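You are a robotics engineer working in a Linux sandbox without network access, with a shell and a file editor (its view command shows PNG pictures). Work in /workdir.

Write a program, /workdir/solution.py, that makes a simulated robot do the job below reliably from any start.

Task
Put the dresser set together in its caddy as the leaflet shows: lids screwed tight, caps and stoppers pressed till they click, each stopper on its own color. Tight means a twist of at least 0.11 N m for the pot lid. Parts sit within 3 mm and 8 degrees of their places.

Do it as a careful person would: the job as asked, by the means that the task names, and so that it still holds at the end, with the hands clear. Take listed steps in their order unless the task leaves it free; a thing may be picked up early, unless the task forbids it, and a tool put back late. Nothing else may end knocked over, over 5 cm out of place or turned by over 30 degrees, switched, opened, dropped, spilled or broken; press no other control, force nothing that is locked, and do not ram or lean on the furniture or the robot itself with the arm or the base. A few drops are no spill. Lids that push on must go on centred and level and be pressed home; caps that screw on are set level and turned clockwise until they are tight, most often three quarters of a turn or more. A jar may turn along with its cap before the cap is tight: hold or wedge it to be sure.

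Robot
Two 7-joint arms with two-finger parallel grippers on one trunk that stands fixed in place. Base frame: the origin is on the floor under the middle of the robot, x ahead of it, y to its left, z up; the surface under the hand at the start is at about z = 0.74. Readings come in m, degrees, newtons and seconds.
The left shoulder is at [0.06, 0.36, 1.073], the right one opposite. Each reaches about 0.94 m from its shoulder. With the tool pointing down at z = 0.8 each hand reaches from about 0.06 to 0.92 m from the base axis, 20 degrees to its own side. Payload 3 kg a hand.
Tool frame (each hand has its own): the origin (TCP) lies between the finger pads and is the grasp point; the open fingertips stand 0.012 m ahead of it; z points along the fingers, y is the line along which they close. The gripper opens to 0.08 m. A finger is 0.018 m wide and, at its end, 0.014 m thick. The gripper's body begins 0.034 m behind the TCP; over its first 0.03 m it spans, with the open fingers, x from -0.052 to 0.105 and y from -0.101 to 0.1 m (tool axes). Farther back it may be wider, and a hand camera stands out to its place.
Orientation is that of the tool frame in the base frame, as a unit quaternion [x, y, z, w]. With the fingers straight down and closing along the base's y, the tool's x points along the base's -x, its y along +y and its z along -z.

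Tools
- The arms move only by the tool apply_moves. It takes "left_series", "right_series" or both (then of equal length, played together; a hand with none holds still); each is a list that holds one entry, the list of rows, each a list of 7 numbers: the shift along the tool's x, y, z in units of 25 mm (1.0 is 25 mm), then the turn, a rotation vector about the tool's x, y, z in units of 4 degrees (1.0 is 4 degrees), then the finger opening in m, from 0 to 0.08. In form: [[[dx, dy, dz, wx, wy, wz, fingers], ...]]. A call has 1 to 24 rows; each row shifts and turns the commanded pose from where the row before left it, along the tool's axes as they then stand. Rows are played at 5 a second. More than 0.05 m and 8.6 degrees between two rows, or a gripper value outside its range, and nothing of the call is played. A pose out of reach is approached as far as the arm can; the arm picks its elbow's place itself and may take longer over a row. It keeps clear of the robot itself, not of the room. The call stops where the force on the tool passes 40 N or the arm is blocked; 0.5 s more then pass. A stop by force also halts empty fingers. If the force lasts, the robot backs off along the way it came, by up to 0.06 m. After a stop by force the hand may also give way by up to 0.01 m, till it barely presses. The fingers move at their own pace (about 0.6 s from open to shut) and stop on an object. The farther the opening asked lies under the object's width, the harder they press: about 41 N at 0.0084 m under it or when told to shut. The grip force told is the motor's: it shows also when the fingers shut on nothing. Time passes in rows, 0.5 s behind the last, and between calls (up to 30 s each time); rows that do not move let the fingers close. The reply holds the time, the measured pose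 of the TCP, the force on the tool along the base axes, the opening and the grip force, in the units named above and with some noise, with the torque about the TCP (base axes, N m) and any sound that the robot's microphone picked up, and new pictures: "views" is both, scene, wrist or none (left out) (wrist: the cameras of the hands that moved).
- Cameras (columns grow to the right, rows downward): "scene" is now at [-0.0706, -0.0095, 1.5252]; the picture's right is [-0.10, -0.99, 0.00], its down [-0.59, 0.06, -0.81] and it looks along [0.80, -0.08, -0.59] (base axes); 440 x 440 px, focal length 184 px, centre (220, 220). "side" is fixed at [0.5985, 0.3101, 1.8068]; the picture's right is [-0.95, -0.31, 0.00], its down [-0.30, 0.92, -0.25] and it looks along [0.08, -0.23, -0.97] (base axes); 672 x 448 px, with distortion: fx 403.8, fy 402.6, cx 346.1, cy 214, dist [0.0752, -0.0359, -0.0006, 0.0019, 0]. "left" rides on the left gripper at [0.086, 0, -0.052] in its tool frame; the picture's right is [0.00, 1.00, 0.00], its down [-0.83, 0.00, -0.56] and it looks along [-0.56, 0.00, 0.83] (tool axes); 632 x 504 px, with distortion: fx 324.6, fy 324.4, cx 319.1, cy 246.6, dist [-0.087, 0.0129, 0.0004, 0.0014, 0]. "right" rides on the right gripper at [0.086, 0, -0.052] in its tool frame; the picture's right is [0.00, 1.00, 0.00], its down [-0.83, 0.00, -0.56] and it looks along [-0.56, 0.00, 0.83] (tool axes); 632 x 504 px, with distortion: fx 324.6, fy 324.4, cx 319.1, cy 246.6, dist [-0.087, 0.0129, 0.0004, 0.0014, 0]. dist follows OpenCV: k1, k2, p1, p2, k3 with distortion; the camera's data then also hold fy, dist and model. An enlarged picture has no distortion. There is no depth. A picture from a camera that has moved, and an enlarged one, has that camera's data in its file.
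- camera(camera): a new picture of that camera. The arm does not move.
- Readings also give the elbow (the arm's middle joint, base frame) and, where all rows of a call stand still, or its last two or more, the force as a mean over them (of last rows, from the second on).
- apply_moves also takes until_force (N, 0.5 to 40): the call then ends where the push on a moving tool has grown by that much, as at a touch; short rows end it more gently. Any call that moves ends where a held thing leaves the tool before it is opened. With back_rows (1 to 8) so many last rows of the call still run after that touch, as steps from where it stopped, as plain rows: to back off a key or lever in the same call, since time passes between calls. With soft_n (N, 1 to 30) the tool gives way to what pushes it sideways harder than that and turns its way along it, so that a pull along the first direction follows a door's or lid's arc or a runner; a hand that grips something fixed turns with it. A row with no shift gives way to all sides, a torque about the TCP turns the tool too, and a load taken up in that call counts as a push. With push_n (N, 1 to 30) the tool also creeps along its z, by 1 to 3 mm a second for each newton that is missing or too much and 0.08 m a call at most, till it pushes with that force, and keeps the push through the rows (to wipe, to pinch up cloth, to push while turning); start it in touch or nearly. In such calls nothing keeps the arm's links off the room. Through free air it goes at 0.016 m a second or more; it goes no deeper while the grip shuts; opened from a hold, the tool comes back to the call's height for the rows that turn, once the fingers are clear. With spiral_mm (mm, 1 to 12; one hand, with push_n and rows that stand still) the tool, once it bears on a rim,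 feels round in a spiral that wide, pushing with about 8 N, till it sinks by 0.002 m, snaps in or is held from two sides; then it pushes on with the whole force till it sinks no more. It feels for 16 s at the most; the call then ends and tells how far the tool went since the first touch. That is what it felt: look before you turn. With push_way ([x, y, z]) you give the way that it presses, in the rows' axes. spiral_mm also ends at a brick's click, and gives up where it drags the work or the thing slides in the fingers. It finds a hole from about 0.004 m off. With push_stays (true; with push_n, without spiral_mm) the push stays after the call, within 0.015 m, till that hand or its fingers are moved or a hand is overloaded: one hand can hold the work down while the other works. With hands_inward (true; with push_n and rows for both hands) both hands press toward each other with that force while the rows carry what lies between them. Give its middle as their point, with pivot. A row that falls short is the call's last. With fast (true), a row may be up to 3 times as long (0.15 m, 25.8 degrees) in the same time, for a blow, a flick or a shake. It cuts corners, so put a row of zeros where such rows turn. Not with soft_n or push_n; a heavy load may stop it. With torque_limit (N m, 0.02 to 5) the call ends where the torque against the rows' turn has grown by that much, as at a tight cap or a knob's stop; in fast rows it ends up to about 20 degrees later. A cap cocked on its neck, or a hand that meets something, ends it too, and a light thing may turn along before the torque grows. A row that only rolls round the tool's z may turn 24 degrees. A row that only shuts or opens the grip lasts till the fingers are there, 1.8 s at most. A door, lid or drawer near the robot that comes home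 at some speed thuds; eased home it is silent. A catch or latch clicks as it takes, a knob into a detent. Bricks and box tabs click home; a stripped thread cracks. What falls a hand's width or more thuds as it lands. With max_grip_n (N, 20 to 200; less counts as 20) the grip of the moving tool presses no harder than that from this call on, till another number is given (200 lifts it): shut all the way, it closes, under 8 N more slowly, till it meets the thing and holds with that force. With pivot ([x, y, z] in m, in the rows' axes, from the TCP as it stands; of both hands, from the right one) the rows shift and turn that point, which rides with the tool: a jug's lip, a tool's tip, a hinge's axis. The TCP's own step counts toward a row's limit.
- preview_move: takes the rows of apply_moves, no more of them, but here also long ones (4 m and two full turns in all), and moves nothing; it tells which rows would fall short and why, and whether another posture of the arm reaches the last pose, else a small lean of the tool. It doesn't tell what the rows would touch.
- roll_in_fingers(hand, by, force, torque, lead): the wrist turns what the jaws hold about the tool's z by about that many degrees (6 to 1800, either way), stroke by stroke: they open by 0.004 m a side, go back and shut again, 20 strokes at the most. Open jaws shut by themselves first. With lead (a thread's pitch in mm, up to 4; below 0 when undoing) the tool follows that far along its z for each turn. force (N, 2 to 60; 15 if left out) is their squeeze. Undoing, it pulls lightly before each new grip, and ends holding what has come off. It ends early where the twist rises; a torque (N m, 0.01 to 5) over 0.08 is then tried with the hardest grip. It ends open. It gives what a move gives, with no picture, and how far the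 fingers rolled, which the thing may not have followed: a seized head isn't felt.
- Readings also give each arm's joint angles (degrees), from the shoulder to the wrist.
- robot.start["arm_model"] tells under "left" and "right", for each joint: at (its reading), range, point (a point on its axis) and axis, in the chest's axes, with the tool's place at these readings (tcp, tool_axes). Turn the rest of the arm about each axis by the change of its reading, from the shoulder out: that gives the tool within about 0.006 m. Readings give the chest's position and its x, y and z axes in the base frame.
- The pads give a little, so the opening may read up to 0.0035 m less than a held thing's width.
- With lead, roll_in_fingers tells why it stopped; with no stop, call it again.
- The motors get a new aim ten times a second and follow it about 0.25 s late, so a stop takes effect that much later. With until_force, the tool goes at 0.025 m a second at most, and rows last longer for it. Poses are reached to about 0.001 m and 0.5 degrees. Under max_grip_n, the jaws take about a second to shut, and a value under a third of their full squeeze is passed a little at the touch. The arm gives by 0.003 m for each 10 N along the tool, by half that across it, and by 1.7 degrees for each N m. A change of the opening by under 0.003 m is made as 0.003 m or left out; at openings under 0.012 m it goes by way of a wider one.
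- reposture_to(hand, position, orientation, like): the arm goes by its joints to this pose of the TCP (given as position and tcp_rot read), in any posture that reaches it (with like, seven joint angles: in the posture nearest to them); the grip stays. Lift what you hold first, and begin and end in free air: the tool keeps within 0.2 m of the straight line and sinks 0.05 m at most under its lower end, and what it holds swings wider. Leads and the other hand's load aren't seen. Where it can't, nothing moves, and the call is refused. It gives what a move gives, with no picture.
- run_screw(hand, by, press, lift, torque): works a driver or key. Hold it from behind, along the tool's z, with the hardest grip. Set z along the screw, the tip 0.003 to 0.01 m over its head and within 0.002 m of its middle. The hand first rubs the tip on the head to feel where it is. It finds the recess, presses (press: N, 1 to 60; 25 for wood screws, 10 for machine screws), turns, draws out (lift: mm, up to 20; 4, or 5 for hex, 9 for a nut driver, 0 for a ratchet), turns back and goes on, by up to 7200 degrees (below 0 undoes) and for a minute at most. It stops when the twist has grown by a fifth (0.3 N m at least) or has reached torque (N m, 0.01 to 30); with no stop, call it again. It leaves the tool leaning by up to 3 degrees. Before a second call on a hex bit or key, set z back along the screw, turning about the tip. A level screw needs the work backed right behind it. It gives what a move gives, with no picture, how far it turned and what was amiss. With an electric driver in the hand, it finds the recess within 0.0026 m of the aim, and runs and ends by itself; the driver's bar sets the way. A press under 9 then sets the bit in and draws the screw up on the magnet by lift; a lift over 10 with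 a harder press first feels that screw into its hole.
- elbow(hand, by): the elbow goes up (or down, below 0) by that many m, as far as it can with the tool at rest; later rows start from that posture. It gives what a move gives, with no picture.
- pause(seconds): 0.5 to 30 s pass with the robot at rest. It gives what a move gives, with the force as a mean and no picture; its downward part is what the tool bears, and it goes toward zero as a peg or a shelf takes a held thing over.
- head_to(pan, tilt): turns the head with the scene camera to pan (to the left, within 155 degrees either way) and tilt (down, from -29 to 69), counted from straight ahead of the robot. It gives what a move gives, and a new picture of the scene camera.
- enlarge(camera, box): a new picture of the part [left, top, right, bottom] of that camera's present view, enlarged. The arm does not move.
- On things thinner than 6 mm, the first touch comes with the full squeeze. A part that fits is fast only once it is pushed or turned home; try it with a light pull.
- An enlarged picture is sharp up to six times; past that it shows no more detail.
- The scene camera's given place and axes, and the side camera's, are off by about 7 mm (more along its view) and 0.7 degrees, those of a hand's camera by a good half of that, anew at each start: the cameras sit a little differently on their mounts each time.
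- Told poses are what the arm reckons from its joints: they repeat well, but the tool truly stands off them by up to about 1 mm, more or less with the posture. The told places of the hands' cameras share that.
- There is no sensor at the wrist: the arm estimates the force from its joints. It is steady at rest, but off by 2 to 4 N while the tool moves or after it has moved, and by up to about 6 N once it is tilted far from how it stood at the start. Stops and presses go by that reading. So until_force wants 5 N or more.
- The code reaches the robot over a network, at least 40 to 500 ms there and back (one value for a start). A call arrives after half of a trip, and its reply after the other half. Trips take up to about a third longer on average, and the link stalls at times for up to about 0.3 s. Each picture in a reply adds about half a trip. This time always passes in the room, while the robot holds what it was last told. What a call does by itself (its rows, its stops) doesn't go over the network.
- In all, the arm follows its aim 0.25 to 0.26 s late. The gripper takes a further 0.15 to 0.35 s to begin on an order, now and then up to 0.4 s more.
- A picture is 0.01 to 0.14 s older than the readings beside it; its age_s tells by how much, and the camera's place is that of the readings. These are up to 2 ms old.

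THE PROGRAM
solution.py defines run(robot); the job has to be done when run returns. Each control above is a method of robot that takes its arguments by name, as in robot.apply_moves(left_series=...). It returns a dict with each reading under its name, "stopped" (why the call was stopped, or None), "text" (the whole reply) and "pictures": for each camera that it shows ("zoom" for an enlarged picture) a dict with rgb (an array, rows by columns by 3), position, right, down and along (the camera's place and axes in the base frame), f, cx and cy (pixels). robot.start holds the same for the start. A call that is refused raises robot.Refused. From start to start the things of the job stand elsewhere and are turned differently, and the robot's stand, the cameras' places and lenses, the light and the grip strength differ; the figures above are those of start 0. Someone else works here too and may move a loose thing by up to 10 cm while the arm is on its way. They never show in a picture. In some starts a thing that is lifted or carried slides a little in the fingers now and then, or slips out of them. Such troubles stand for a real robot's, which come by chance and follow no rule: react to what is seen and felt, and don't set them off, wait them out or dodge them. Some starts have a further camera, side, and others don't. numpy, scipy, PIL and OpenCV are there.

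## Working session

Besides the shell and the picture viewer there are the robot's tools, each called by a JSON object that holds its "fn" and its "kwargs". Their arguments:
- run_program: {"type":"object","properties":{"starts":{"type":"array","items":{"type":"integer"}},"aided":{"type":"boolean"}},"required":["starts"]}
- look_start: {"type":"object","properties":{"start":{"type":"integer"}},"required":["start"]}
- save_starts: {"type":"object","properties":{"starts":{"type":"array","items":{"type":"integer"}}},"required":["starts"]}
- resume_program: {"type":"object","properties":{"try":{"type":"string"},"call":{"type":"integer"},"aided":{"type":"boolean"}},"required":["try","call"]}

Start 0 reads:
time: 0.0
left_position: [0.5748, 0.1968, 1.0178]
left_tcp_rot: [-0.001, 1.0, 0.0, 0.0]
left_ft_force: [0.0, 0.0, 0.0]
left_ft_torque: [0.0, 0.0, 0.0]
left_opening: 0.08
left_grasp_force: 0.1
left_joint angles: [12.0, 2.1, 5.6, 124.2, -0.2, 53.7, 17.8]
left_elbow: [0.1499, 0.3329, 1.3858]
right_position: [0.587, -0.2022, 1.0602]
right_tcp_rot: [0.0, 1.0, 0.0, 0.0]
right_ft_force: [0.0, 0.0, 0.0]
right_ft_torque: [0.0, 0.0, 0.0]
right_opening: 0.08
right_grasp_force: 0.0
right_joint angles: [12.3, 1.0, 4.3, 119.0, -0.1, 60.0, 16.7]
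right_elbow: [0.1441, -0.3349, 1.3881]
chest position: [0.0001, 0.0, 1.0731]
chest axes: [[1.0, 0.0004, 0.0], [-0.0004, 1.0, 0.0], [0.0, 0.0, 1.0]]
head pan, tilt: [-5.8, 36.2]
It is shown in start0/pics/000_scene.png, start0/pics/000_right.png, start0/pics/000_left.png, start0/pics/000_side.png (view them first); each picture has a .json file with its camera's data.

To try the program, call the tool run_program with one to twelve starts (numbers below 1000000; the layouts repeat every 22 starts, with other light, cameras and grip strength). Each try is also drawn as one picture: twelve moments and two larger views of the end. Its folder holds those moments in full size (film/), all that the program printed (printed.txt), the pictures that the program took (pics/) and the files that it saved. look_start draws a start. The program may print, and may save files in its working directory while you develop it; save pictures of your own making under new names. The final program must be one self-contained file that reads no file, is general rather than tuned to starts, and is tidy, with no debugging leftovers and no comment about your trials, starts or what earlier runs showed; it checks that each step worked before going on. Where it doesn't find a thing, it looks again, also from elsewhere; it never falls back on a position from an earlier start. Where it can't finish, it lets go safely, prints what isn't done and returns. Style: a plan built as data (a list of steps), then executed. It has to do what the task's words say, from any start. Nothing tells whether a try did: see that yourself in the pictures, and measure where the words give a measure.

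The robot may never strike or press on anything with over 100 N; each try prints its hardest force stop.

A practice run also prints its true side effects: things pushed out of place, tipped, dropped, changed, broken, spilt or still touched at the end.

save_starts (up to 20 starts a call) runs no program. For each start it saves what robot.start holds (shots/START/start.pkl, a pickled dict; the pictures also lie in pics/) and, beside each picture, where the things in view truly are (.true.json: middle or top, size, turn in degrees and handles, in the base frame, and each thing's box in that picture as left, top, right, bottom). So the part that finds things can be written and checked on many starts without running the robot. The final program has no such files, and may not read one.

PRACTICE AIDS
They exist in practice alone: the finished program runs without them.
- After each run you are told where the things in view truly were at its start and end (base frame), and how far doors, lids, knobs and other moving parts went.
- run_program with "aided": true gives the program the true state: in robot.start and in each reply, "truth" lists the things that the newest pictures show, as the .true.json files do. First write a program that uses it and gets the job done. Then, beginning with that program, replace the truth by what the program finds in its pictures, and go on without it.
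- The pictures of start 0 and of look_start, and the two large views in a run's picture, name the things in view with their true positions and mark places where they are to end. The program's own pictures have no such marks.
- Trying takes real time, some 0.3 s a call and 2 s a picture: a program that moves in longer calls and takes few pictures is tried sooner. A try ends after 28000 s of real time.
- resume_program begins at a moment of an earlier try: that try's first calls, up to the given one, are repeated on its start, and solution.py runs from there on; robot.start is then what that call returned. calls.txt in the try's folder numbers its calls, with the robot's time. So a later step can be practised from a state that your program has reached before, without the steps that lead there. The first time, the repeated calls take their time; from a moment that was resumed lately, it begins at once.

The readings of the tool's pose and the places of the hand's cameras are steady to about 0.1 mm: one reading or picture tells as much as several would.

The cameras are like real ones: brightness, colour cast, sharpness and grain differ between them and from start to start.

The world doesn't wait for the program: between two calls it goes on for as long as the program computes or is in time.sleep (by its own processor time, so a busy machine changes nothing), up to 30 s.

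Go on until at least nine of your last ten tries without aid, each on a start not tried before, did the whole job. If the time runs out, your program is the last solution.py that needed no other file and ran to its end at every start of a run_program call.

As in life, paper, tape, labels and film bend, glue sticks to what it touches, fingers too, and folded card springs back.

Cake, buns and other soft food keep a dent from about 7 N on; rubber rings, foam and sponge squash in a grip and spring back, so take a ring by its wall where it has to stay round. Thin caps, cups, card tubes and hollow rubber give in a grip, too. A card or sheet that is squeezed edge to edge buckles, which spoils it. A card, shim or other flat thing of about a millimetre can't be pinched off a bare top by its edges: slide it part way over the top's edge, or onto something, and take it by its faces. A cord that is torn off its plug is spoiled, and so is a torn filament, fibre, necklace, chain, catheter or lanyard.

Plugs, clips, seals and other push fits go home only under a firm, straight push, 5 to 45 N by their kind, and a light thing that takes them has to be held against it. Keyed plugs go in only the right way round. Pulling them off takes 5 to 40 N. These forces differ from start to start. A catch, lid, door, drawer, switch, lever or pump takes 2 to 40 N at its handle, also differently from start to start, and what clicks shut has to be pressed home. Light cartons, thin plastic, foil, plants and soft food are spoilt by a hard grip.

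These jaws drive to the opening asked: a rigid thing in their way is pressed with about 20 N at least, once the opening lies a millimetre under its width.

```bash
cd /workdir; ls -laR . | head -50; for f in start0/pics/*.json; do echo $f; cat $f; echo; done; nproc; free -g; python3 -V; pip list 2>/dev/null | head -80
```

```text
.:
total 16
drwxr-xr-x  4 agent agent 4096 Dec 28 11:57 .
drwxr-xr-x 22 root  root  4096 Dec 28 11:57 ..
drwxr-xr-x  2 agent agent 4096 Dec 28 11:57 pics
drwxr-xr-x  3 agent agent 4096 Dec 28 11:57 start0

./pics:
total 8
drwxr-xr-x 2 agent agent 4096 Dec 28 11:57 .
drwxr-xr-x 4 agent agent 4096 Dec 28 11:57 ..

./start0:
total 12
drwxr-xr-x 3 agent agent 4096 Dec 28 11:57 .
drwxr-xr-x 4 agent agent 4096 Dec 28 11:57 ..
drwxr-xr-x 2 agent agent 4096 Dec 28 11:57 pics

./start0/pics:
total 1600
drwxr-xr-x 2 agent agent   4096 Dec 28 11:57 .
drwxr-xr-x 3 agent agent   4096 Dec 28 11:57 ..
-rw-r--r-- 1 agent agent    272 Jan  1  1970 000_left.json
-rw-r--r-- 1 agent agent 474330 Jan  1  1970 000_left.png
-rw-r--r-- 1 agent agent    272 Jan  1  1970 000_right.json
-rw-r--r-- 1 agent agent 431586 Jan  1  1970 000_right.png
-rw-r--r-- 1 agent agent    200 Jan  1  1970 000_scene.json
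-rw-r--r-- 1 agent agent 293560 Jan  1  1970 000_scene.png
-rw-r--r-- 1 agent agent    278 Jan  1  1970 000_side.json
-rw-r--r-- 1 agent agent 406345 Jan  1  1970 000_side.png
start0/pics/000_left.json
{"position": [0.4883, 0.1982, 1.0701], "right": [-0.0022, 1.0, 0.0009], "down": [0.8274, 0.0013, 0.5616], "along": [0.5616, 0.0021, -0.8274], "f": 324.6, "cx": 319.1, "cy": 246.6, "fy": 324.4, "dist": [-0.087, 0.0129, 0.0004, 0.0014, 0], "model": "radial", "age_s": 0.108}
start0/pics/000_right.json
{"position": [0.5008, -0.2021, 1.1117], "right": [-0.001, 1.0, 0.0007], "down": [0.8266, 0.0004, 0.5626], "along": [0.5626, 0.0012, -0.8267], "f": 324.6, "cx": 319.1, "cy": 246.6, "fy": 324.4, "dist": [-0.087, 0.0129, 0.0004, 0.0014, 0], "model": "radial", "age_s": 0.124}
start0/pics/000_scene.json
{"position": [-0.0706, -0.0095, 1.5252], "right": [-0.1003, -0.995, 0.0], "down": [-0.5882, 0.0593, -0.8066], "along": [0.8025, -0.0809, -0.5912], "f": 184.4, "cx": 220.0, "cy": 220.0, "age_s": 0.129}
start0/pics/000_side.json
{"position": [0.5985, 0.3101, 1.8068], "right": [-0.9503, -0.3112, 0.0], "down": [-0.3016, 0.9211, -0.2461], "along": [0.0766, -0.2339, -0.9692], "f": 403.8, "cx": 346.1, "cy": 214.0, "fy": 402.6, "dist": [0.0752, -0.0359, -0.0006, 0.0019, 0], "model": "radial", "age_s": 0.125}
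2
               total        used        free      shared  buff/cache   available
Mem:               3           0           3           0           0           3
Swap:              0           0           0
Python 3.13.15
```

View /workdir/start0/pics/000_scene.png

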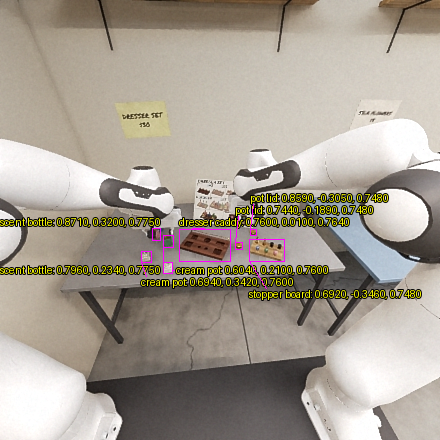

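View /workdir/start0/pics/000_right.png

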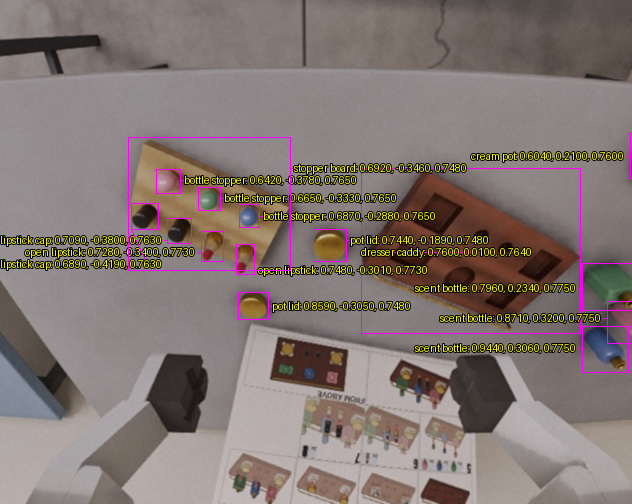

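View /workdir/start0/pics/000_left.png

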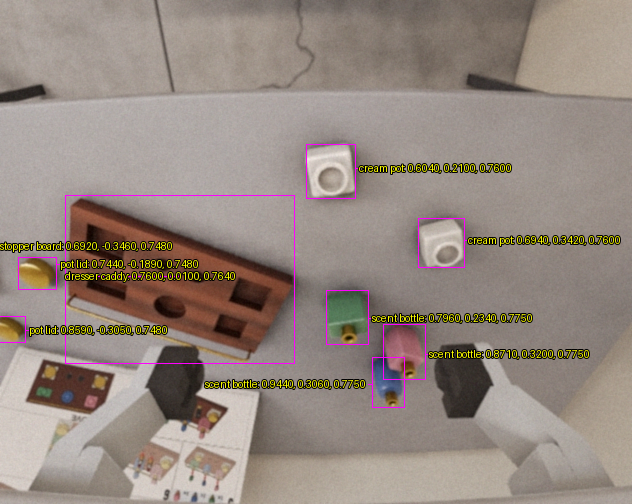

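View /workdir/start0/pics/000_side.png

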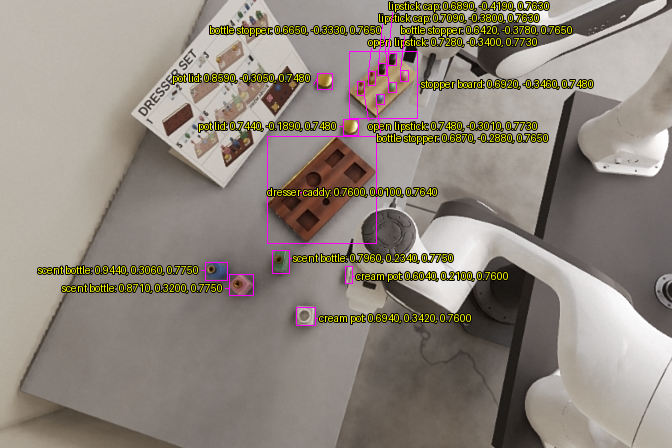

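{"fn": "save_starts", "kwargs": {"starts": [0,1,2,3,4,5,6,7,8,9,10,11,12,13,14,15,16,17,18,19]}}

```text
shots/0: start.pkl, pics/000_scene.true.json, pics/000_right.true.json, pics/000_left.true.json, pics/000_side.true.json
shots/1: start.pkl, pics/000_scene.true.json, pics/000_right.true.json, pics/000_left.true.json, pics/000_side.true.json
shots/2: start.pkl, pics/000_scene.true.json, pics/000_right.true.json, pics/000_left.true.json, pics/000_side.true.json
shots/3: start.pkl, pics/000_scene.true.json, pics/000_right.true.json, pics/000_left.true.json, pics/000_side.true.json
shots/4: start.pkl, pics/000_scene.true.json, pics/000_right.true.json, pics/000_left.true.json, pics/000_side.true.json
shots/5: start.pkl, pics/000_scene.true.json, pics/000_right.true.json, pics/000_left.true.json, pics/000_side.true.json
shots/6: start.pkl, pics/000_scene.true.json, pics/000_right.true.json, pics/000_left.true.json, pics/000_side.true.json
shots/7: start.pkl, pics/000_scene.true.json, pics/000_right.true.json, pics/000_left.true.json, pics/000_side.true.json
shots/8: start.pkl, pics/000_scene.true.json, pics/000_right.true.json, pics/000_left.true.json, pics/000_side.true.json
shots/9: start.pkl, pics/000_scene.true.json, pics/000_right.true.json, pics/000_left.true.json, pics/000_side.true.json
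shots/10: start.pkl, pics/000_scene.true.json, pics/000_right.true.json, pics/000_left.true.json, pics/000_side.true.json
shots/11: start.pkl, pics/000_scene.true.json, pics/000_right.true.json, pics/000_left.true.json, pics/000_side.true.json
shots/12: start.pkl, pics/000_scene.true.json, pics/000_right.true.json, pics/000_left.true.json, pics/000_side.true.json
shots/13: start.pkl, pics/000_scene.true.json, pics/000_right.true.json, pics/000_left.true.json, pics/000_side.true.json
shots/14: start.pkl, pics/000_scene.true.json, pics/000_right.true.json, pics/000_left.true.json, pics/000_side.true.json
shots/15: start.pkl, pics/000_scene.true.json, pics/000_right.true.json, pics/000_left.true.json, pics/000_side.true.json
shots/16: start.pkl, pics/000_scene.true.json, pics/000_right.true.json, pics/000_left.true.json, pics/000_side.true.json
shots/17: start.pkl, pics/000_scene.true.json, pics/000_right.true.json, pics/000_left.true.json, pics/000_side.true.json
shots/18: start.pkl, pics/000_scene.true.json, pics/000_right.true.json, pics/000_left.true.json, pics/000_side.true.json
shots/19: start.pkl, pics/000_scene.true.json, pics/000_right.true.json, pics/000_left.true.json, pics/000_side.true.json
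```

```bash
cd /workdir; ls -R shots | head -40; python3 -c "
import numpy, scipy, cv2, PIL
print(numpy.__version__, scipy.__version__, cv2.__version__, PIL.__version__)
try:
    import matplotlib; print('mpl', matplotlib.__version__)
except Exception as e: print(e)
"
```

```text
shots:
0
1
10
11
12
13
14
15
16
17
18
19
2
3
4
5
6
7
8
9

shots/0:
pics
start.pkl

shots/0/pics:
000_left.json
000_left.png
000_left.true.json
000_right.json
000_right.png
000_right.true.json
000_scene.json
000_scene.png
000_scene.true.json
000_side.json
000_side.png
000_side.true.json

2.3.5 1.16.1 4.12.0 12.3.0
No module named 'matplotlib'
```

```bash
cd /workdir; python3 -c "
import json,pickle
for c in ['scene','right','left','side']:
    print(c); d=json.load(open(f'shots/0/pics/000_{c}.true.json'))
    if isinstance(d,list):
        for t in d: print('  ',t)
    else:
        for k,v in d.items():
            if isinstance(v,list):
                print(k)
                for t in v: print('  ',t)
            else: print(k,v)
s=pickle.load(open('shots/0/start.pkl','rb'))
for k,v in s.items():
    if k=='pictures':
        for c,p in v.items(): print(c,{a:(b if a!='rgb' else b.shape) for a,b in p.items()})
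    else: print(k,repr(v))
"
```

```text
scene
time_s 0.0
things
   {'name': 'dresser caddy', 'centre': [0.76, 0.01, 0.764], 'size': [0.27, 0.15, 0.048], 'yaw': -116.0, 'tilt': 0, 'foot_top_z': [0.74, 0.788], 'box': [179, 229, 230, 261]}
   {'name': 'scent bottle', 'centre': [0.871, 0.32, 0.775], 'size': [0.038, 0.038, 0.071], 'yaw': -114.0, 'tilt': 0, 'foot_top_z': [0.74, 0.811], 'box': [152, 228, 160, 240]}
   {'name': 'scent bottle', 'centre': [0.944, 0.306, 0.775], 'size': [0.042, 0.042, 0.071], 'yaw': -93.0, 'tilt': 0, 'foot_top_z': [0.74, 0.811]}
   {'name': 'scent bottle', 'centre': [0.796, 0.234, 0.775], 'size': [0.05, 0.028, 0.071], 'yaw': -78.0, 'tilt': 0, 'foot_top_z': [0.74, 0.811], 'box': [163, 235, 173, 247]}
   {'name': 'cream pot', 'centre': [0.604, 0.21, 0.76], 'size': [0.044, 0.044, 0.04], 'yaw': -81.0, 'tilt': 0, 'foot_top_z': [0.74, 0.78], 'box': [163, 262, 172, 273]}
   {'name': 'open lipstick', 'centre': [0.748, -0.301, 0.773], 'size': [0.019, 0.019, 0.059], 'yaw': -117.0, 'tilt': 0, 'foot_top_z': [0.744, 0.803]}
   {'name': 'cream pot', 'centre': [0.694, 0.342, 0.76], 'size': [0.044, 0.044, 0.04], 'yaw': -74.0, 'tilt': 0, 'foot_top_z': [0.74, 0.78], 'box': [141, 251, 151, 262]}
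   {'name': 'open lipstick', 'centre': [0.728, -0.34, 0.773], 'size': [0.019, 0.019, 0.059], 'yaw': -117.0, 'tilt': 0, 'foot_top_z': [0.744, 0.803]}
   {'name': 'bottle stopper', 'centre': [0.642, -0.378, 0.765], 'size': [0.022, 0.022, 0.04], 'yaw': -117.0, 'tilt': 0, 'foot_top_z': [0.745, 0.785]}
   {'name': 'bottle stopper', 'centre': [0.687, -0.288, 0.765], 'size': [0.022, 0.022, 0.04], 'yaw': -117.0, 'tilt': 0, 'foot_top_z': [0.745, 0.785]}
   {'name': 'bottle stopper', 'centre': [0.665, -0.333, 0.765], 'size': [0.022, 0.022, 0.04], 'yaw': -117.0, 'tilt': 0, 'foot_top_z': [0.745, 0.785]}
   {'name': 'pot lid', 'centre': [0.744, -0.189, 0.748], 'size': [0.043, 0.043, 0.017], 'yaw': -62.0, 'tilt': 0, 'foot_top_z': [0.74, 0.757], 'box': [235, 242, 242, 249]}
   {'name': 'lipstick cap', 'centre': [0.709, -0.38, 0.763], 'size': [0.021, 0.021, 0.038], 'yaw': -117.0, 'tilt': 0, 'foot_top_z': [0.744, 0.782]}
   {'name': 'pot lid', 'centre': [0.859, -0.305, 0.748], 'size': [0.043, 0.043, 0.017], 'yaw': -85.0, 'tilt': 0, 'foot_top_z': [0.74, 0.757], 'box': [250, 229, 256, 235]}
   {'name': 'lipstick cap', 'centre': [0.689, -0.419, 0.763], 'size': [0.021, 0.021, 0.038], 'yaw': -117.0, 'tilt': 0, 'foot_top_z': [0.744, 0.782]}
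   {'name': 'stopper board', 'centre': [0.692, -0.346, 0.748], 'size': [0.18, 0.11, 0.016], 'yaw': -117.0, 'tilt': 0, 'foot_top_z': [0.74, 0.756], 'box': [249, 239, 284, 261]}
right
time_s 0.0
things
   {'name': 'dresser caddy', 'centre': [0.76, 0.01, 0.764], 'size': [0.27, 0.15, 0.048], 'yaw': -116.0, 'tilt': 0, 'foot_top_z': [0.74, 0.788], 'box': [361, 168, 580, 333]}
   {'name': 'scent bottle', 'centre': [0.871, 0.32, 0.775], 'size': [0.038, 0.038, 0.071], 'yaw': -114.0, 'tilt': 0, 'foot_top_z': [0.74, 0.811], 'box': [607, 301, 660, 343]}
   {'name': 'scent bottle', 'centre': [0.944, 0.306, 0.775], 'size': [0.042, 0.042, 0.071], 'yaw': -93.0, 'tilt': 0, 'foot_top_z': [0.74, 0.811], 'box': [582, 326, 628, 372]}
   {'name': 'scent bottle', 'centre': [0.796, 0.234, 0.775], 'size': [0.05, 0.028, 0.071], 'yaw': -78.0, 'tilt': 0, 'foot_top_z': [0.74, 0.811], 'box': [582, 263, 642, 310]}
   {'name': 'cream pot', 'centre': [0.604, 0.21, 0.76], 'size': [0.044, 0.044, 0.04], 'yaw': -81.0, 'tilt': 0, 'foot_top_z': [0.74, 0.78], 'box': [630, 133, 660, 178]}
   {'name': 'open lipstick', 'centre': [0.748, -0.301, 0.773], 'size': [0.019, 0.019, 0.059], 'yaw': -117.0, 'tilt': 0, 'foot_top_z': [0.744, 0.803], 'box': [236, 244, 254, 274]}
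   {'name': 'cream pot', 'centre': [0.694, 0.342, 0.76], 'size': [0.044, 0.044, 0.04], 'yaw': -74.0, 'tilt': 0, 'foot_top_z': [0.74, 0.78]}
   {'name': 'open lipstick', 'centre': [0.728, -0.34, 0.773], 'size': [0.019, 0.019, 0.059], 'yaw': -117.0, 'tilt': 0, 'foot_top_z': [0.744, 0.803], 'box': [201, 231, 223, 261]}
   {'name': 'bottle stopper', 'centre': [0.642, -0.378, 0.765], 'size': [0.022, 0.022, 0.04], 'yaw': -117.0, 'tilt': 0, 'foot_top_z': [0.745, 0.785], 'box': [156, 169, 180, 193]}
   {'name': 'bottle stopper', 'centre': [0.687, -0.288, 0.765], 'size': [0.022, 0.022, 0.04], 'yaw': -117.0, 'tilt': 0, 'foot_top_z': [0.745, 0.785], 'box': [239, 204, 259, 227]}
   {'name': 'bottle stopper', 'centre': [0.665, -0.333, 0.765], 'size': [0.022, 0.022, 0.04], 'yaw': -117.0, 'tilt': 0, 'foot_top_z': [0.745, 0.785], 'box': [198, 187, 220, 210]}
   {'name': 'pot lid', 'centre': [0.744, -0.189, 0.748], 'size': [0.043, 0.043, 0.017], 'yaw': -62.0, 'tilt': 0, 'foot_top_z': [0.74, 0.757], 'box': [313, 229, 346, 261]}
   {'name': 'lipstick cap', 'centre': [0.709, -0.38, 0.763], 'size': [0.021, 0.021, 0.038], 'yaw': -117.0, 'tilt': 0, 'foot_top_z': [0.744, 0.782], 'box': [167, 218, 191, 243]}
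   {'name': 'pot lid', 'centre': [0.859, -0.305, 0.748], 'size': [0.043, 0.043, 0.017], 'yaw': -85.0, 'tilt': 0, 'foot_top_z': [0.74, 0.757], 'box': [238, 292, 268, 319]}
   {'name': 'lipstick cap', 'centre': [0.689, -0.419, 0.763], 'size': [0.021, 0.021, 0.038], 'yaw': -117.0, 'tilt': 0, 'foot_top_z': [0.744, 0.782], 'box': [131, 203, 158, 229]}
   {'name': 'stopper board', 'centre': [0.692, -0.346, 0.748], 'size': [0.18, 0.11, 0.016], 'yaw': -117.0, 'tilt': 0, 'foot_top_z': [0.74, 0.756], 'box': [128, 137, 290, 270]}
left
time_s 0.0
things
   {'name': 'dresser caddy', 'centre': [0.76, 0.01, 0.764], 'size': [0.27, 0.15, 0.048], 'yaw': -116.0, 'tilt': 0, 'foot_top_z': [0.74, 0.788], 'box': [65, 195, 294, 363]}
   {'name': 'scent bottle', 'centre': [0.871, 0.32, 0.775], 'size': [0.038, 0.038, 0.071], 'yaw': -114.0, 'tilt': 0, 'foot_top_z': [0.74, 0.811], 'box': [383, 324, 425, 379]}
   {'name': 'scent bottle', 'centre': [0.944, 0.306, 0.775], 'size': [0.042, 0.042, 0.071], 'yaw': -93.0, 'tilt': 0, 'foot_top_z': [0.74, 0.811], 'box': [372, 357, 404, 407]}
   {'name': 'scent bottle', 'centre': [0.796, 0.234, 0.775], 'size': [0.05, 0.028, 0.071], 'yaw': -78.0, 'tilt': 0, 'foot_top_z': [0.74, 0.811], 'box': [326, 290, 368, 344]}
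   {'name': 'cream pot', 'centre': [0.604, 0.21, 0.76], 'size': [0.044, 0.044, 0.04], 'yaw': -81.0, 'tilt': 0, 'foot_top_z': [0.74, 0.78], 'box': [306, 144, 355, 198]}
   {'name': 'open lipstick', 'centre': [0.748, -0.301, 0.773], 'size': [0.019, 0.019, 0.059], 'yaw': -117.0, 'tilt': 0, 'foot_top_z': [0.744, 0.803]}
   {'name': 'cream pot', 'centre': [0.694, 0.342, 0.76], 'size': [0.044, 0.044, 0.04], 'yaw': -74.0, 'tilt': 0, 'foot_top_z': [0.74, 0.78], 'box': [418, 218, 464, 267]}
   {'name': 'open lipstick', 'centre': [0.728, -0.34, 0.773], 'size': [0.019, 0.019, 0.059], 'yaw': -117.0, 'tilt': 0, 'foot_top_z': [0.744, 0.803]}
   {'name': 'bottle stopper', 'centre': [0.642, -0.378, 0.765], 'size': [0.022, 0.022, 0.04], 'yaw': -117.0, 'tilt': 0, 'foot_top_z': [0.745, 0.785]}
   {'name': 'bottle stopper', 'centre': [0.687, -0.288, 0.765], 'size': [0.022, 0.022, 0.04], 'yaw': -117.0, 'tilt': 0, 'foot_top_z': [0.745, 0.785]}
   {'name': 'bottle stopper', 'centre': [0.665, -0.333, 0.765], 'size': [0.022, 0.022, 0.04], 'yaw': -117.0, 'tilt': 0, 'foot_top_z': [0.745, 0.785]}
   {'name': 'pot lid', 'centre': [0.744, -0.189, 0.748], 'size': [0.043, 0.043, 0.017], 'yaw': -62.0, 'tilt': 0, 'foot_top_z': [0.74, 0.757], 'box': [18, 257, 56, 289]}
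   {'name': 'lipstick cap', 'centre': [0.709, -0.38, 0.763], 'size': [0.021, 0.021, 0.038], 'yaw': -117.0, 'tilt': 0, 'foot_top_z': [0.744, 0.782]}
   {'name': 'pot lid', 'centre': [0.859, -0.305, 0.748], 'size': [0.043, 0.043, 0.017], 'yaw': -85.0, 'tilt': 0, 'foot_top_z': [0.74, 0.757], 'box': [-9, 316, 25, 342]}
   {'name': 'lipstick cap', 'centre': [0.689, -0.419, 0.763], 'size': [0.021, 0.021, 0.038], 'yaw': -117.0, 'tilt': 0, 'foot_top_z': [0.744, 0.782]}
   {'name': 'stopper board', 'centre': [0.692, -0.346, 0.748], 'size': [0.18, 0.11, 0.016], 'yaw': -117.0, 'tilt': 0, 'foot_top_z': [0.74, 0.756], 'box': [-19, 232, -7, 297]}
side
time_s 0.0
things
   {'name': 'dresser caddy', 'centre': [0.76, 0.01, 0.764], 'size': [0.27, 0.15, 0.048], 'yaw': -116.0, 'tilt': 0, 'foot_top_z': [0.74, 0.788], 'box': [267, 136, 376, 243]}
   {'name': 'scent bottle', 'centre': [0.871, 0.32, 0.775], 'size': [0.038, 0.038, 0.071], 'yaw': -114.0, 'tilt': 0, 'foot_top_z': [0.74, 0.811], 'box': [229, 274, 253, 295]}
   {'name': 'scent bottle', 'centre': [0.944, 0.306, 0.775], 'size': [0.042, 0.042, 0.071], 'yaw': -93.0, 'tilt': 0, 'foot_top_z': [0.74, 0.811], 'box': [205, 262, 227, 280]}
   {'name': 'scent bottle', 'centre': [0.796, 0.234, 0.775], 'size': [0.05, 0.028, 0.071], 'yaw': -78.0, 'tilt': 0, 'foot_top_z': [0.74, 0.811], 'box': [272, 250, 289, 273]}
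   {'name': 'cream pot', 'centre': [0.604, 0.21, 0.76], 'size': [0.044, 0.044, 0.04], 'yaw': -81.0, 'tilt': 0, 'foot_top_z': [0.74, 0.78], 'box': [345, 266, 352, 283]}
   {'name': 'open lipstick', 'centre': [0.748, -0.301, 0.773], 'size': [0.019, 0.019, 0.059], 'yaw': -117.0, 'tilt': 0, 'foot_top_z': [0.744, 0.803], 'box': [357, 81, 364, 95]}
   {'name': 'cream pot', 'centre': [0.694, 0.342, 0.76], 'size': [0.044, 0.044, 0.04], 'yaw': -74.0, 'tilt': 0, 'foot_top_z': [0.74, 0.78], 'box': [296, 307, 315, 325]}
   {'name': 'open lipstick', 'centre': [0.728, -0.34, 0.773], 'size': [0.019, 0.019, 0.059], 'yaw': -117.0, 'tilt': 0, 'foot_top_z': [0.744, 0.803], 'box': [368, 71, 375, 85]}
   {'name': 'bottle stopper', 'centre': [0.642, -0.378, 0.765], 'size': [0.022, 0.022, 0.04], 'yaw': -117.0, 'tilt': 0, 'foot_top_z': [0.745, 0.785], 'box': [400, 70, 408, 81]}
   {'name': 'bottle stopper', 'centre': [0.687, -0.288, 0.765], 'size': [0.022, 0.022, 0.04], 'yaw': -117.0, 'tilt': 0, 'foot_top_z': [0.745, 0.785], 'box': [376, 94, 384, 104]}
   {'name': 'bottle stopper', 'centre': [0.665, -0.333, 0.765], 'size': [0.022, 0.022, 0.04], 'yaw': -117.0, 'tilt': 0, 'foot_top_z': [0.745, 0.785], 'box': [388, 82, 396, 92]}
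   {'name': 'pot lid', 'centre': [0.744, -0.189, 0.748], 'size': [0.043, 0.043, 0.017], 'yaw': -62.0, 'tilt': 0, 'foot_top_z': [0.74, 0.757], 'box': [343, 119, 358, 135]}
   {'name': 'lipstick cap', 'centre': [0.709, -0.38, 0.763], 'size': [0.021, 0.021, 0.038], 'yaw': -117.0, 'tilt': 0, 'foot_top_z': [0.744, 0.782], 'box': [378, 63, 386, 75]}
   {'name': 'pot lid', 'centre': [0.859, -0.305, 0.748], 'size': [0.043, 0.043, 0.017], 'yaw': -85.0, 'tilt': 0, 'foot_top_z': [0.74, 0.757], 'box': [317, 73, 332, 89]}
   {'name': 'lipstick cap', 'centre': [0.689, -0.419, 0.763], 'size': [0.021, 0.021, 0.038], 'yaw': -117.0, 'tilt': 0, 'foot_top_z': [0.744, 0.782], 'box': [388, 53, 396, 65]}
   {'name': 'stopper board', 'centre': [0.692, -0.346, 0.748], 'size': [0.18, 0.11, 0.016], 'yaw': -117.0, 'tilt': 0, 'foot_top_z': [0.74, 0.756], 'box': [349, 51, 417, 118]}
stopped None
text 'time: 0.0\nleft_position: [0.5748, 0.1968, 1.0178]\nleft_tcp_rot: [-0.001, 1.0, 0.0, 0.0]\nleft_ft_force: [0.0, 0.0, 0.0]\nleft_ft_torque: [0.0, 0.0, 0.0]\nleft_opening: 0.08\nleft_grasp_force: 0.1\nleft_joint angles: [12.0, 2.1, 5.6, 124.2, -0.2, 53.7, 17.8]\nleft_elbow: [0.1499, 0.3329, 1.3858]\nright_position: [0.587, -0.2022, 1.0602]\nright_tcp_rot: [0.0, 1.0, 0.0, 0.0]\nright_ft_force: [0.0, 0.0, 0.0]\nright_ft_torque: [0.0, 0.0, 0.0]\nright_opening: 0.08\nright_grasp_force: 0.0\nright_joint angles: [12.3, 1.0, 4.3, 119.0, -0.1, 60.0, 16.7]\nright_elbow: [0.1441, -0.3349, 1.3881]\nchest position: [0.0001, 0.0, 1.0731]\nchest axes: [[1.0, 0.0004, 0.0], [-0.0004, 1.0, 0.0], [0.0, 0.0, 1.0]]\nhead pan, tilt: [-5.8, 36.2]'
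time 0.0
left_position [0.5748, 0.1968, 1.0178]
left_tcp_rot [-0.001, 1.0, 0.0, 0.0]
left_ft_force [0.0, 0.0, 0.0]
left_ft_torque [0.0, 0.0, 0.0]
left_opening 0.08
left_grasp_force 0.1
left_joint angles [12.0, 2.1, 5.6, 124.2, -0.2, 53.7, 17.8]
left_elbow [0.1499, 0.3329, 1.3858]
right_position [0.587, -0.2022, 1.0602]
right_tcp_rot [0.0, 1.0, 0.0, 0.0]
right_ft_force [0.0, 0.0, 0.0]
right_ft_torque [0.0, 0.0, 0.0]
right_opening 0.08
right_grasp_force 0.0
right_joint angles [12.3, 1.0, 4.3, 119.0, -0.1, 60.0, 16.7]
right_elbow [0.1441, -0.3349, 1.3881]
chest position [0.0001, 0.0, 1.0731]
chest axes [[1.0, 0.0004, 0.0], [-0.0004, 1.0, 0.0], [0.0, 0.0, 1.0]]
head pan, tilt [-5.8, 36.2]
scene {'position': array([-0.0706, -0.0095,  1.5252]), 'right': array([-0.1003, -0.995 ,  0.    ]), 'down': array([-0.5882,  0.0593, -0.8066]), 'along': array([ 0.8025, -0.0809, -0.5912]), 'f': 184.4, 'cx': 220.0, 'cy': 220.0, 'age_s': 0.129, 'rgb': (440, 440, 3)}
right {'position': array([ 0.5008, -0.2021,  1.1117]), 'right': array([-1.e-03,  1.e+00,  7.e-04]), 'down': array([8.266e-01, 4.000e-04, 5.626e-01]), 'along': array([ 0.5626,  0.0012, -0.8267]), 'f': 324.6, 'cx': 319.1, 'cy': 246.6, 'fy': 324.4, 'dist': array([-0.087 ,  0.0129,  0.0004,  0.0014,  0.    ]), 'model': 'radial', 'age_s': 0.124, 'rgb': (504, 632, 3)}
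left {'position': array([0.4883, 0.1982, 1.0701]), 'right': array([-2.2e-03,  1.0e+00,  9.0e-04]), 'down': array([0.8274, 0.0013, 0.5616]), 'along': array([ 0.5616,  0.0021, -0.8274]), 'f': 324.6, 'cx': 319.1, 'cy': 246.6, 'fy': 324.4, 'dist': array([-0.087 ,  0.0129,  0.0004,  0.0014,  0.    ]), 'model': 'radial', 'age_s': 0.108, 'rgb': (504, 632, 3)}
side {'position': array([0.5985, 0.3101, 1.8068]), 'right': array([-0.9503, -0.3112,  0.    ]), 'down': array([-0.3016,  0.9211, -0.2461]), 'along': array([ 0.0766, -0.2339, -0.9692]), 'f': 403.8, 'cx': 346.1, 'cy': 214.0, 'fy': 402.6, 'dist': array([ 0.0752, -0.0359, -0.0006,  0.0019,  0.    ]), 'model': 'radial', 'age_s': 0.125, 'rgb': (448, 672, 3)}
arm_model {'left': {'at': [12.04, 2.13, 5.6, 124.2, -0.25, 53.73, 17.85], 'range': [[-164.0, 164.0], [-99.0, 99.0], [-164.0, 164.0], [6.0, 174.0], [-164.0, 164.0], [-33.0, 179.0], [-209.0, 119.0]], 'point': [[0.06, 0.36, 0.0], [0.06, 0.36, 0.0], [0.0715, 0.3576, 0.3158], [0.15, 0.3326, 0.3127], [0.4913, 0.2234, 0.1518], [0.4913, 0.2234, 0.1518], [0.575, 0.1966, 0.0447]], 'axis': [[0.0, 0.0, -1.0], [0.2087, 0.978, 0.0], [-0.0363, 0.0077, -0.9993], [0.3031, 0.953, -0.0036], [-0.7672, 0.2462, 0.5922], [0.3055, 0.9522, -0.0001], [0.0009, -0.0001, 1.0]], 'slides': [False, False, False, False, False, False, False], 'tcp': [0.5749, 0.1966, -0.0553], 'tool_axes': [[-1.0, -0.0011, 0.0009], [-0.0011, 1.0, 0.0001], [-0.0009, 0.0001, -1.0]]}, 'right': {'at': [12.34, 0.98, 4.34, 118.99, -0.08, 60.01, 16.71], 'range': [[-164.0, 164.0], [-99.0, 99.0], [-164.0, 164.0], [6.0, 174.0], [-164.0, 164.0], [-33.0, 179.0], [-209.0, 119.0]], 'point': [[0.06, -0.36, 0.0], [0.06, -0.36, 0.0], [0.0653, -0.3588, 0.316], [0.1443, -0.3352, 0.3145], [0.5024, -0.2278, 0.1942], [0.5024, -0.2278, 0.1942], [0.5867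, -0.2024, 0.0873]], 'axis': [[0.0, 0.0, 1.0], [-0.2137, 0.9769, 0.0], [0.0167, 0.0036, 0.9999], [-0.2869, 0.958, 0.0013], [0.8297, 0.2492, -0.4994], [-0.2876, 0.9578, 0.0001], [0.0005, 0.0002, -1.0]], 'slides': [False, False, False, False, False, False, False], 'tcp': [0.5868, -0.2024, -0.0127], 'tool_axes': [[-1.0, 0.0, -0.0005], [0.0, 1.0, 0.0002], [0.0005, 0.0002, -1.0]]}}
```

{"fn": "save_starts", "kwargs": {"starts": [20,21,22,23,24,25,26,27,28,29,30,31,32,33,34,35,36,37,38,39]}}

```text
shots/20: start.pkl, pics/000_scene.true.json, pics/000_right.true.json, pics/000_left.true.json, pics/000_side.true.json
shots/21: start.pkl, pics/000_scene.true.json, pics/000_right.true.json, pics/000_left.true.json, pics/000_side.true.json
shots/22: start.pkl, pics/000_scene.true.json, pics/000_right.true.json, pics/000_left.true.json, pics/000_side.true.json
shots/23: start.pkl, pics/000_scene.true.json, pics/000_right.true.json, pics/000_left.true.json, pics/000_side.true.json
shots/24: start.pkl, pics/000_scene.true.json, pics/000_right.true.json, pics/000_left.true.json, pics/000_side.true.json
shots/25: start.pkl, pics/000_scene.true.json, pics/000_right.true.json, pics/000_left.true.json, pics/000_side.true.json
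shots/26: start.pkl, pics/000_scene.true.json, pics/000_right.true.json, pics/000_left.true.json, pics/000_side.true.json
shots/27: start.pkl, pics/000_scene.true.json, pics/000_right.true.json, pics/000_left.true.json, pics/000_side.true.json
shots/28: start.pkl, pics/000_scene.true.json, pics/000_right.true.json, pics/000_left.true.json, pics/000_side.true.json
shots/29: start.pkl, pics/000_scene.true.json, pics/000_right.true.json, pics/000_left.true.json, pics/000_side.true.json
shots/30: start.pkl, pics/000_scene.true.json, pics/000_right.true.json, pics/000_left.true.json, pics/000_side.true.json
shots/31: start.pkl, pics/000_scene.true.json, pics/000_right.true.json, pics/000_left.true.json, pics/000_side.true.json
shots/32: start.pkl, pics/000_scene.true.json, pics/000_right.true.json, pics/000_left.true.json, pics/000_side.true.json
shots/33: start.pkl, pics/000_scene.true.json, pics/000_right.true.json, pics/000_left.true.json, pics/000_side.true.json
shots/34: start.pkl, pics/000_scene.true.json, pics/000_right.true.json, pics/000_left.true.json, pics/000_side.true.json
shots/35: start.pkl, pics/000_scene.true.json, pics/000_right.true.json, pics/000_left.true.json, pics/000_side.true.json
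shots/36: start.pkl, pics/000_scene.true.json, pics/000_right.true.json, pics/000_left.true.json, pics/000_side.true.json
shots/37: start.pkl, pics/000_scene.true.json, pics/000_right.true.json, pics/000_left.true.json, pics/000_side.true.json
shots/38: start.pkl, pics/000_scene.true.json, pics/000_right.true.json, pics/000_left.true.json, pics/000_side.true.json
shots/39: start.pkl, pics/000_scene.true.json, pics/000_right.true.json, pics/000_left.true.json, pics/000_side.true.json
```

```bash
cd /workdir; mkdir -p dev view; cat > dev/tab.py <<'E'
import json,pickle,sys,glob,os
def truth(s):
    out={}
    for c in ['scene','right','left','side']:
        f=f'shots/{s}/pics/000_{c}.true.json'
        if not os.path.exists(f): continue
        for t in json.load(open(f))['things']:
            out[(t['name'],tuple(t['centre']))]=t
    return list(out.values())
if __name__=='__main__':
  for s in map(int,sys.argv[1:]):
    st=pickle.load(open(f'shots/{s}/start.pkl','rb'))
    print('start',s,list(st['pictures']),st['left_position'],st['right_position'],st['chest position'],st['head pan, tilt'], 'f',st['pictures']['left']['f'],st['pictures']['right']['f'],st['pictures']['left']['rgb'].shape)
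    for t in sorted(truth(s),key=lambda t:t['name']):
        print('   ',t['name'],t['centre'],t['size'],t['yaw'],t['foot_top_z'])
E
python3 dev/tab.py 1 2 3 4 5 6
```

```text
start 1 ['scene', 'right', 'left', 'side'] [0.6689, 0.1846, 1.0201] [0.3529, -0.6601, 1.0191] [0.0001, -0.0002, 1.073] [2.2, 45.1] f 324.6 324.6 (504, 632, 3)
    bottle stopper [0.644, -0.363, 0.765] [0.022, 0.022, 0.04] -109.0 [0.745, 0.785]
    bottle stopper [0.676, -0.268, 0.765] [0.022, 0.022, 0.04] -109.0 [0.745, 0.785]
    bottle stopper [0.66, -0.316, 0.765] [0.022, 0.022, 0.04] -109.0 [0.745, 0.785]
    cream pot [0.609, 0.2, 0.76] [0.044, 0.044, 0.04] -123.0 [0.74, 0.78]
    cream pot [0.58, 0.28, 0.76] [0.044, 0.044, 0.04] -97.0 [0.74, 0.78]
    dresser caddy [0.814, -0.038, 0.764] [0.27, 0.15, 0.048] -91.0 [0.74, 0.788]
    lipstick cap [0.71, -0.356, 0.763] [0.021, 0.021, 0.038] -109.0 [0.744, 0.782]
    lipstick cap [0.696, -0.397, 0.763] [0.021, 0.021, 0.038] -109.0 [0.744, 0.782]
    open lipstick [0.738, -0.272, 0.773] [0.019, 0.019, 0.059] -109.0 [0.744, 0.803]
    open lipstick [0.724, -0.314, 0.773] [0.019, 0.019, 0.059] -109.0 [0.744, 0.803]
    pot lid [0.818, -0.235, 0.748] [0.043, 0.043, 0.017] -103.0 [0.74, 0.757]
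    pot lid [0.833, -0.311, 0.748] [0.043, 0.043, 0.017] -107.0 [0.74, 0.757]
    scent bottle [0.766, 0.32, 0.775] [0.038, 0.038, 0.071] -106.0 [0.74, 0.811]
    scent bottle [0.763, 0.417, 0.775] [0.042, 0.042, 0.071] -83.0 [0.74, 0.811]
    scent bottle [0.796, 0.209, 0.775] [0.05, 0.028, 0.071] -127.0 [0.74, 0.811]
start 2 ['scene', 'right', 'left', 'side'] [0.5753, 0.1931, 0.9941] [0.6532, -0.243, 1.0799] [-0.0, -0.0001, 1.073] [-2.2, 34.3] f 324.6 324.6 (504, 632, 3)
    bottle stopper [0.633, -0.372, 0.765] [0.022, 0.022, 0.04] -81.0 [0.745, 0.785]
    bottle stopper [0.617, -0.273, 0.765] [0.022, 0.022, 0.04] -81.0 [0.745, 0.785]
    bottle stopper [0.625, -0.323, 0.765] [0.022, 0.022, 0.04] -81.0 [0.745, 0.785]
    cream pot [0.724, 0.226, 0.76] [0.044, 0.044, 0.04] -107.0 [0.74, 0.78]
    cream pot [0.743, 0.36, 0.76] [0.044, 0.044, 0.04] -75.0 [0.74, 0.78]
    dresser caddy [0.749, -0.018, 0.764] [0.27, 0.15, 0.048] -99.0 [0.74, 0.788]
    lipstick cap [0.688, -0.335, 0.763] [0.021, 0.021, 0.038] -81.0 [0.744, 0.782]
    lipstick cap [0.695, -0.379, 0.763] [0.021, 0.021, 0.038] -81.0 [0.744, 0.782]
    open lipstick [0.674, -0.248, 0.773] [0.019, 0.019, 0.059] -81.0 [0.744, 0.803]
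    open lipstick [0.681, -0.292, 0.773] [0.019, 0.019, 0.059] -81.0 [0.744, 0.803]
    pot lid [0.811, -0.275, 0.748] [0.043, 0.043, 0.017] -87.0 [0.74, 0.757]
    pot lid [0.79, -0.373, 0.748] [0.043, 0.043, 0.017] -124.0 [0.74, 0.757]
    scent bottle [0.864, 0.18, 0.775] [0.038, 0.038, 0.071] -109.0 [0.74, 0.811]
    scent bottle [0.895, 0.34, 0.775] [0.042, 0.042, 0.071] -70.0 [0.74, 0.811]
    scent bottle [0.792, 0.214, 0.775] [0.05, 0.028, 0.071] -61.0 [0.74, 0.811]
    stopper board [0.655, -0.318, 0.748] [0.18, 0.11, 0.016] -81.0 [0.74, 0.756]
start 3 ['scene', 'right', 'left', 'side'] [0.6183, 0.2216, 1.0524] [0.5521, -0.1937, 1.0314] [-0.0001, 0.0001, 1.073] [-7.2, 49.9] f 324.6 324.6 (504, 632, 3)
    bottle stopper [0.651, -0.365, 0.765] [0.022, 0.022, 0.04] -97.0 [0.745, 0.785]
    bottle stopper [0.664, -0.266, 0.765] [0.022, 0.022, 0.04] -97.0 [0.745, 0.785]
    bottle stopper [0.658, -0.315, 0.765] [0.022, 0.022, 0.04] -97.0 [0.745, 0.785]
    cream pot [0.631, 0.159, 0.76] [0.044, 0.044, 0.04] -94.0 [0.74, 0.78]
    cream pot [0.668, 0.299, 0.76] [0.044, 0.044, 0.04] -99.0 [0.74, 0.78]
    dresser caddy [0.807, -0.029, 0.764] [0.27, 0.15, 0.048] -85.0 [0.74, 0.788]
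    lipstick cap [0.715, -0.345, 0.763] [0.021, 0.021, 0.038] -97.0 [0.744, 0.782]
    lipstick cap [0.709, -0.388, 0.763] [0.021, 0.021, 0.038] -97.0 [0.744, 0.782]
    open lipstick [0.726, -0.258, 0.773] [0.019, 0.019, 0.059] -97.0 [0.744, 0.803]
    open lipstick [0.72, -0.301, 0.773] [0.019, 0.019, 0.059] -97.0 [0.744, 0.803]
    pot lid [0.838, -0.273, 0.748] [0.043, 0.043, 0.017] -113.0 [0.74, 0.757]
    pot lid [0.917, -0.236, 0.748] [0.043, 0.043, 0.017] -88.0 [0.74, 0.757]
    scent bottle [0.836, 0.256, 0.775] [0.038, 0.038, 0.071] -58.0 [0.74, 0.811]
    scent bottle [0.763, 0.419, 0.775] [0.042, 0.042, 0.071] -93.0 [0.74, 0.811]
    scent bottle [0.744, 0.226, 0.775] [0.05, 0.028, 0.071] -97.0 [0.74, 0.811]
    stopper board [0.688, -0.319, 0.748] [0.18, 0.11, 0.016] -97.0 [0.74, 0.756]
start 4 ['scene', 'right', 'left', 'side'] [0.6241, 0.2873, 1.0146] [0.5331, -0.2272, 1.0419] [-0.0001, -0.0, 1.0731] [-2.0, 34.3] f 324.6 324.6 (504, 632, 3)
    bottle stopper [0.633, -0.395, 0.765] [0.022, 0.022, 0.04] -72.0 [0.745, 0.785]
    bottle stopper [0.601, -0.3, 0.765] [0.022, 0.022, 0.04] -72.0 [0.745, 0.785]
    bottle stopper [0.617, -0.347, 0.765] [0.022, 0.022, 0.04] -72.0 [0.745, 0.785]
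    cream pot [0.696, 0.178, 0.76] [0.044, 0.044, 0.04] -109.0 [0.74, 0.78]
    cream pot [0.604, 0.305, 0.76] [0.044, 0.044, 0.04] -68.0 [0.74, 0.78]
    dresser caddy [0.732, -0.02, 0.764] [0.27, 0.15, 0.048] -110.0 [0.74, 0.788]
    lipstick cap [0.681, -0.349, 0.763] [0.021, 0.021, 0.038] -72.0 [0.744, 0.782]
    lipstick cap [0.695, -0.391, 0.763] [0.021, 0.021, 0.038] -72.0 [0.744, 0.782]
    open lipstick [0.653, -0.266, 0.773] [0.019, 0.019, 0.059] -72.0 [0.744, 0.803]
    open lipstick [0.667, -0.307, 0.773] [0.019, 0.019, 0.059] -72.0 [0.744, 0.803]
    pot lid [0.893, -0.242, 0.748] [0.043, 0.043, 0.017] -72.0 [0.74, 0.757]
    pot lid [0.813, -0.251, 0.748] [0.043, 0.043, 0.017] -77.0 [0.74, 0.757]
    scent bottle [0.78, 0.278, 0.775] [0.038, 0.038, 0.071] -82.0 [0.74, 0.811]
    scent bottle [0.936, 0.279, 0.775] [0.042, 0.042, 0.071] -92.0 [0.74, 0.811]
    scent bottle [0.914, 0.165, 0.775] [0.05, 0.028, 0.071] -128.0 [0.74, 0.811]
    stopper board [0.645, -0.338, 0.748] [0.18, 0.11, 0.016] -72.0 [0.74, 0.756]
start 5 ['scene', 'right', 'left', 'side'] [0.5815, 0.3007, 1.036] [0.5901, -0.2789, 1.0354] [0.0001, 0.0001, 1.073] [-4.2, 42.4] f 324.6 324.6 (504, 632, 3)
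    bottle stopper [0.622, -0.335, 0.765] [0.022, 0.022, 0.04] -98.0 [0.745, 0.785]
    bottle stopper [0.636, -0.236, 0.765] [0.022, 0.022, 0.04] -98.0 [0.745, 0.785]
    bottle stopper [0.629, -0.286, 0.765] [0.022, 0.022, 0.04] -98.0 [0.745, 0.785]
    cream pot [0.64, 0.23, 0.76] [0.044, 0.044, 0.04] -92.0 [0.74, 0.78]
    cream pot [0.571, 0.323, 0.76] [0.044, 0.044, 0.04] -92.0 [0.74, 0.78]
    dresser caddy [0.775, 0.019, 0.764] [0.27, 0.15, 0.048] -79.0 [0.74, 0.788]
    lipstick cap [0.685, -0.316, 0.763] [0.021, 0.021, 0.038] -98.0 [0.744, 0.782]
    lipstick cap [0.679, -0.359, 0.763] [0.021, 0.021, 0.038] -98.0 [0.744, 0.782]
    open lipstick [0.698, -0.229, 0.773] [0.019, 0.019, 0.059] -98.0 [0.744, 0.803]
    open lipstick [0.691, -0.272, 0.773] [0.019, 0.019, 0.059] -98.0 [0.744, 0.803]
    pot lid [0.799, -0.216, 0.748] [0.043, 0.043, 0.017] -60.0 [0.74, 0.757]
    pot lid [0.85, -0.315, 0.748] [0.043, 0.043, 0.017] -97.0 [0.74, 0.757]
    scent bottle [0.805, 0.328, 0.775] [0.038, 0.038, 0.071] -53.0 [0.74, 0.811]
    scent bottle [0.902, 0.369, 0.775] [0.042, 0.042, 0.071] -74.0 [0.74, 0.811]
    scent bottle [0.807, 0.211, 0.775] [0.05, 0.028, 0.071] -98.0 [0.74, 0.811]
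    stopper board [0.658, -0.29, 0.748] [0.18, 0.11, 0.016] -98.0 [0.74, 0.756]
start 6 ['scene', 'right', 'left', 'side'] [0.5651, 0.1685, 0.9838] [0.531, -0.292, 1.0817] [-0.0001, -0.0001, 1.0731] [-3.9, 47.7] f 324.6 324.6 (504, 632, 3)
    bottle stopper [0.633, -0.397, 0.765] [0.022, 0.022, 0.04] -66.0 [0.745, 0.785]
    bottle stopper [0.593, -0.306, 0.765] [0.022, 0.022, 0.04] -66.0 [0.745, 0.785]
    bottle stopper [0.613, -0.351, 0.765] [0.022, 0.022, 0.04] -66.0 [0.745, 0.785]
    cream pot [0.583, 0.182, 0.76] [0.044, 0.044, 0.04] -104.0 [0.74, 0.78]
    cream pot [0.666, 0.375, 0.76] [0.044, 0.044, 0.04] -76.0 [0.74, 0.78]
    dresser caddy [0.737, -0.034, 0.764] [0.27, 0.15, 0.048] -65.0 [0.74, 0.788]
    lipstick cap [0.677, -0.348, 0.763] [0.021, 0.021, 0.038] -66.0 [0.744, 0.782]
    lipstick cap [0.695, -0.388, 0.763] [0.021, 0.021, 0.038] -66.0 [0.744, 0.782]
    open lipstick [0.642, -0.267, 0.773] [0.019, 0.019, 0.059] -66.0 [0.744, 0.803]
    open lipstick [0.659, -0.307, 0.773] [0.019, 0.019, 0.059] -66.0 [0.744, 0.803]
    pot lid [0.869, -0.259, 0.748] [0.043, 0.043, 0.017] -113.0 [0.74, 0.757]
    pot lid [0.812, -0.352, 0.748] [0.043, 0.043, 0.017] -101.0 [0.74, 0.757]
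    scent bottle [0.755, 0.232, 0.775] [0.038, 0.038, 0.071] -111.0 [0.74, 0.811]
    scent bottle [0.758, 0.297, 0.775] [0.042, 0.042, 0.071] -94.0 [0.74, 0.811]
    scent bottle [0.837, 0.189, 0.775] [0.05, 0.028, 0.071] -127.0 [0.74, 0.811]
    stopper board [0.641, -0.339, 0.748] [0.18, 0.11, 0.016] -66.0 [0.74, 0.756]
```

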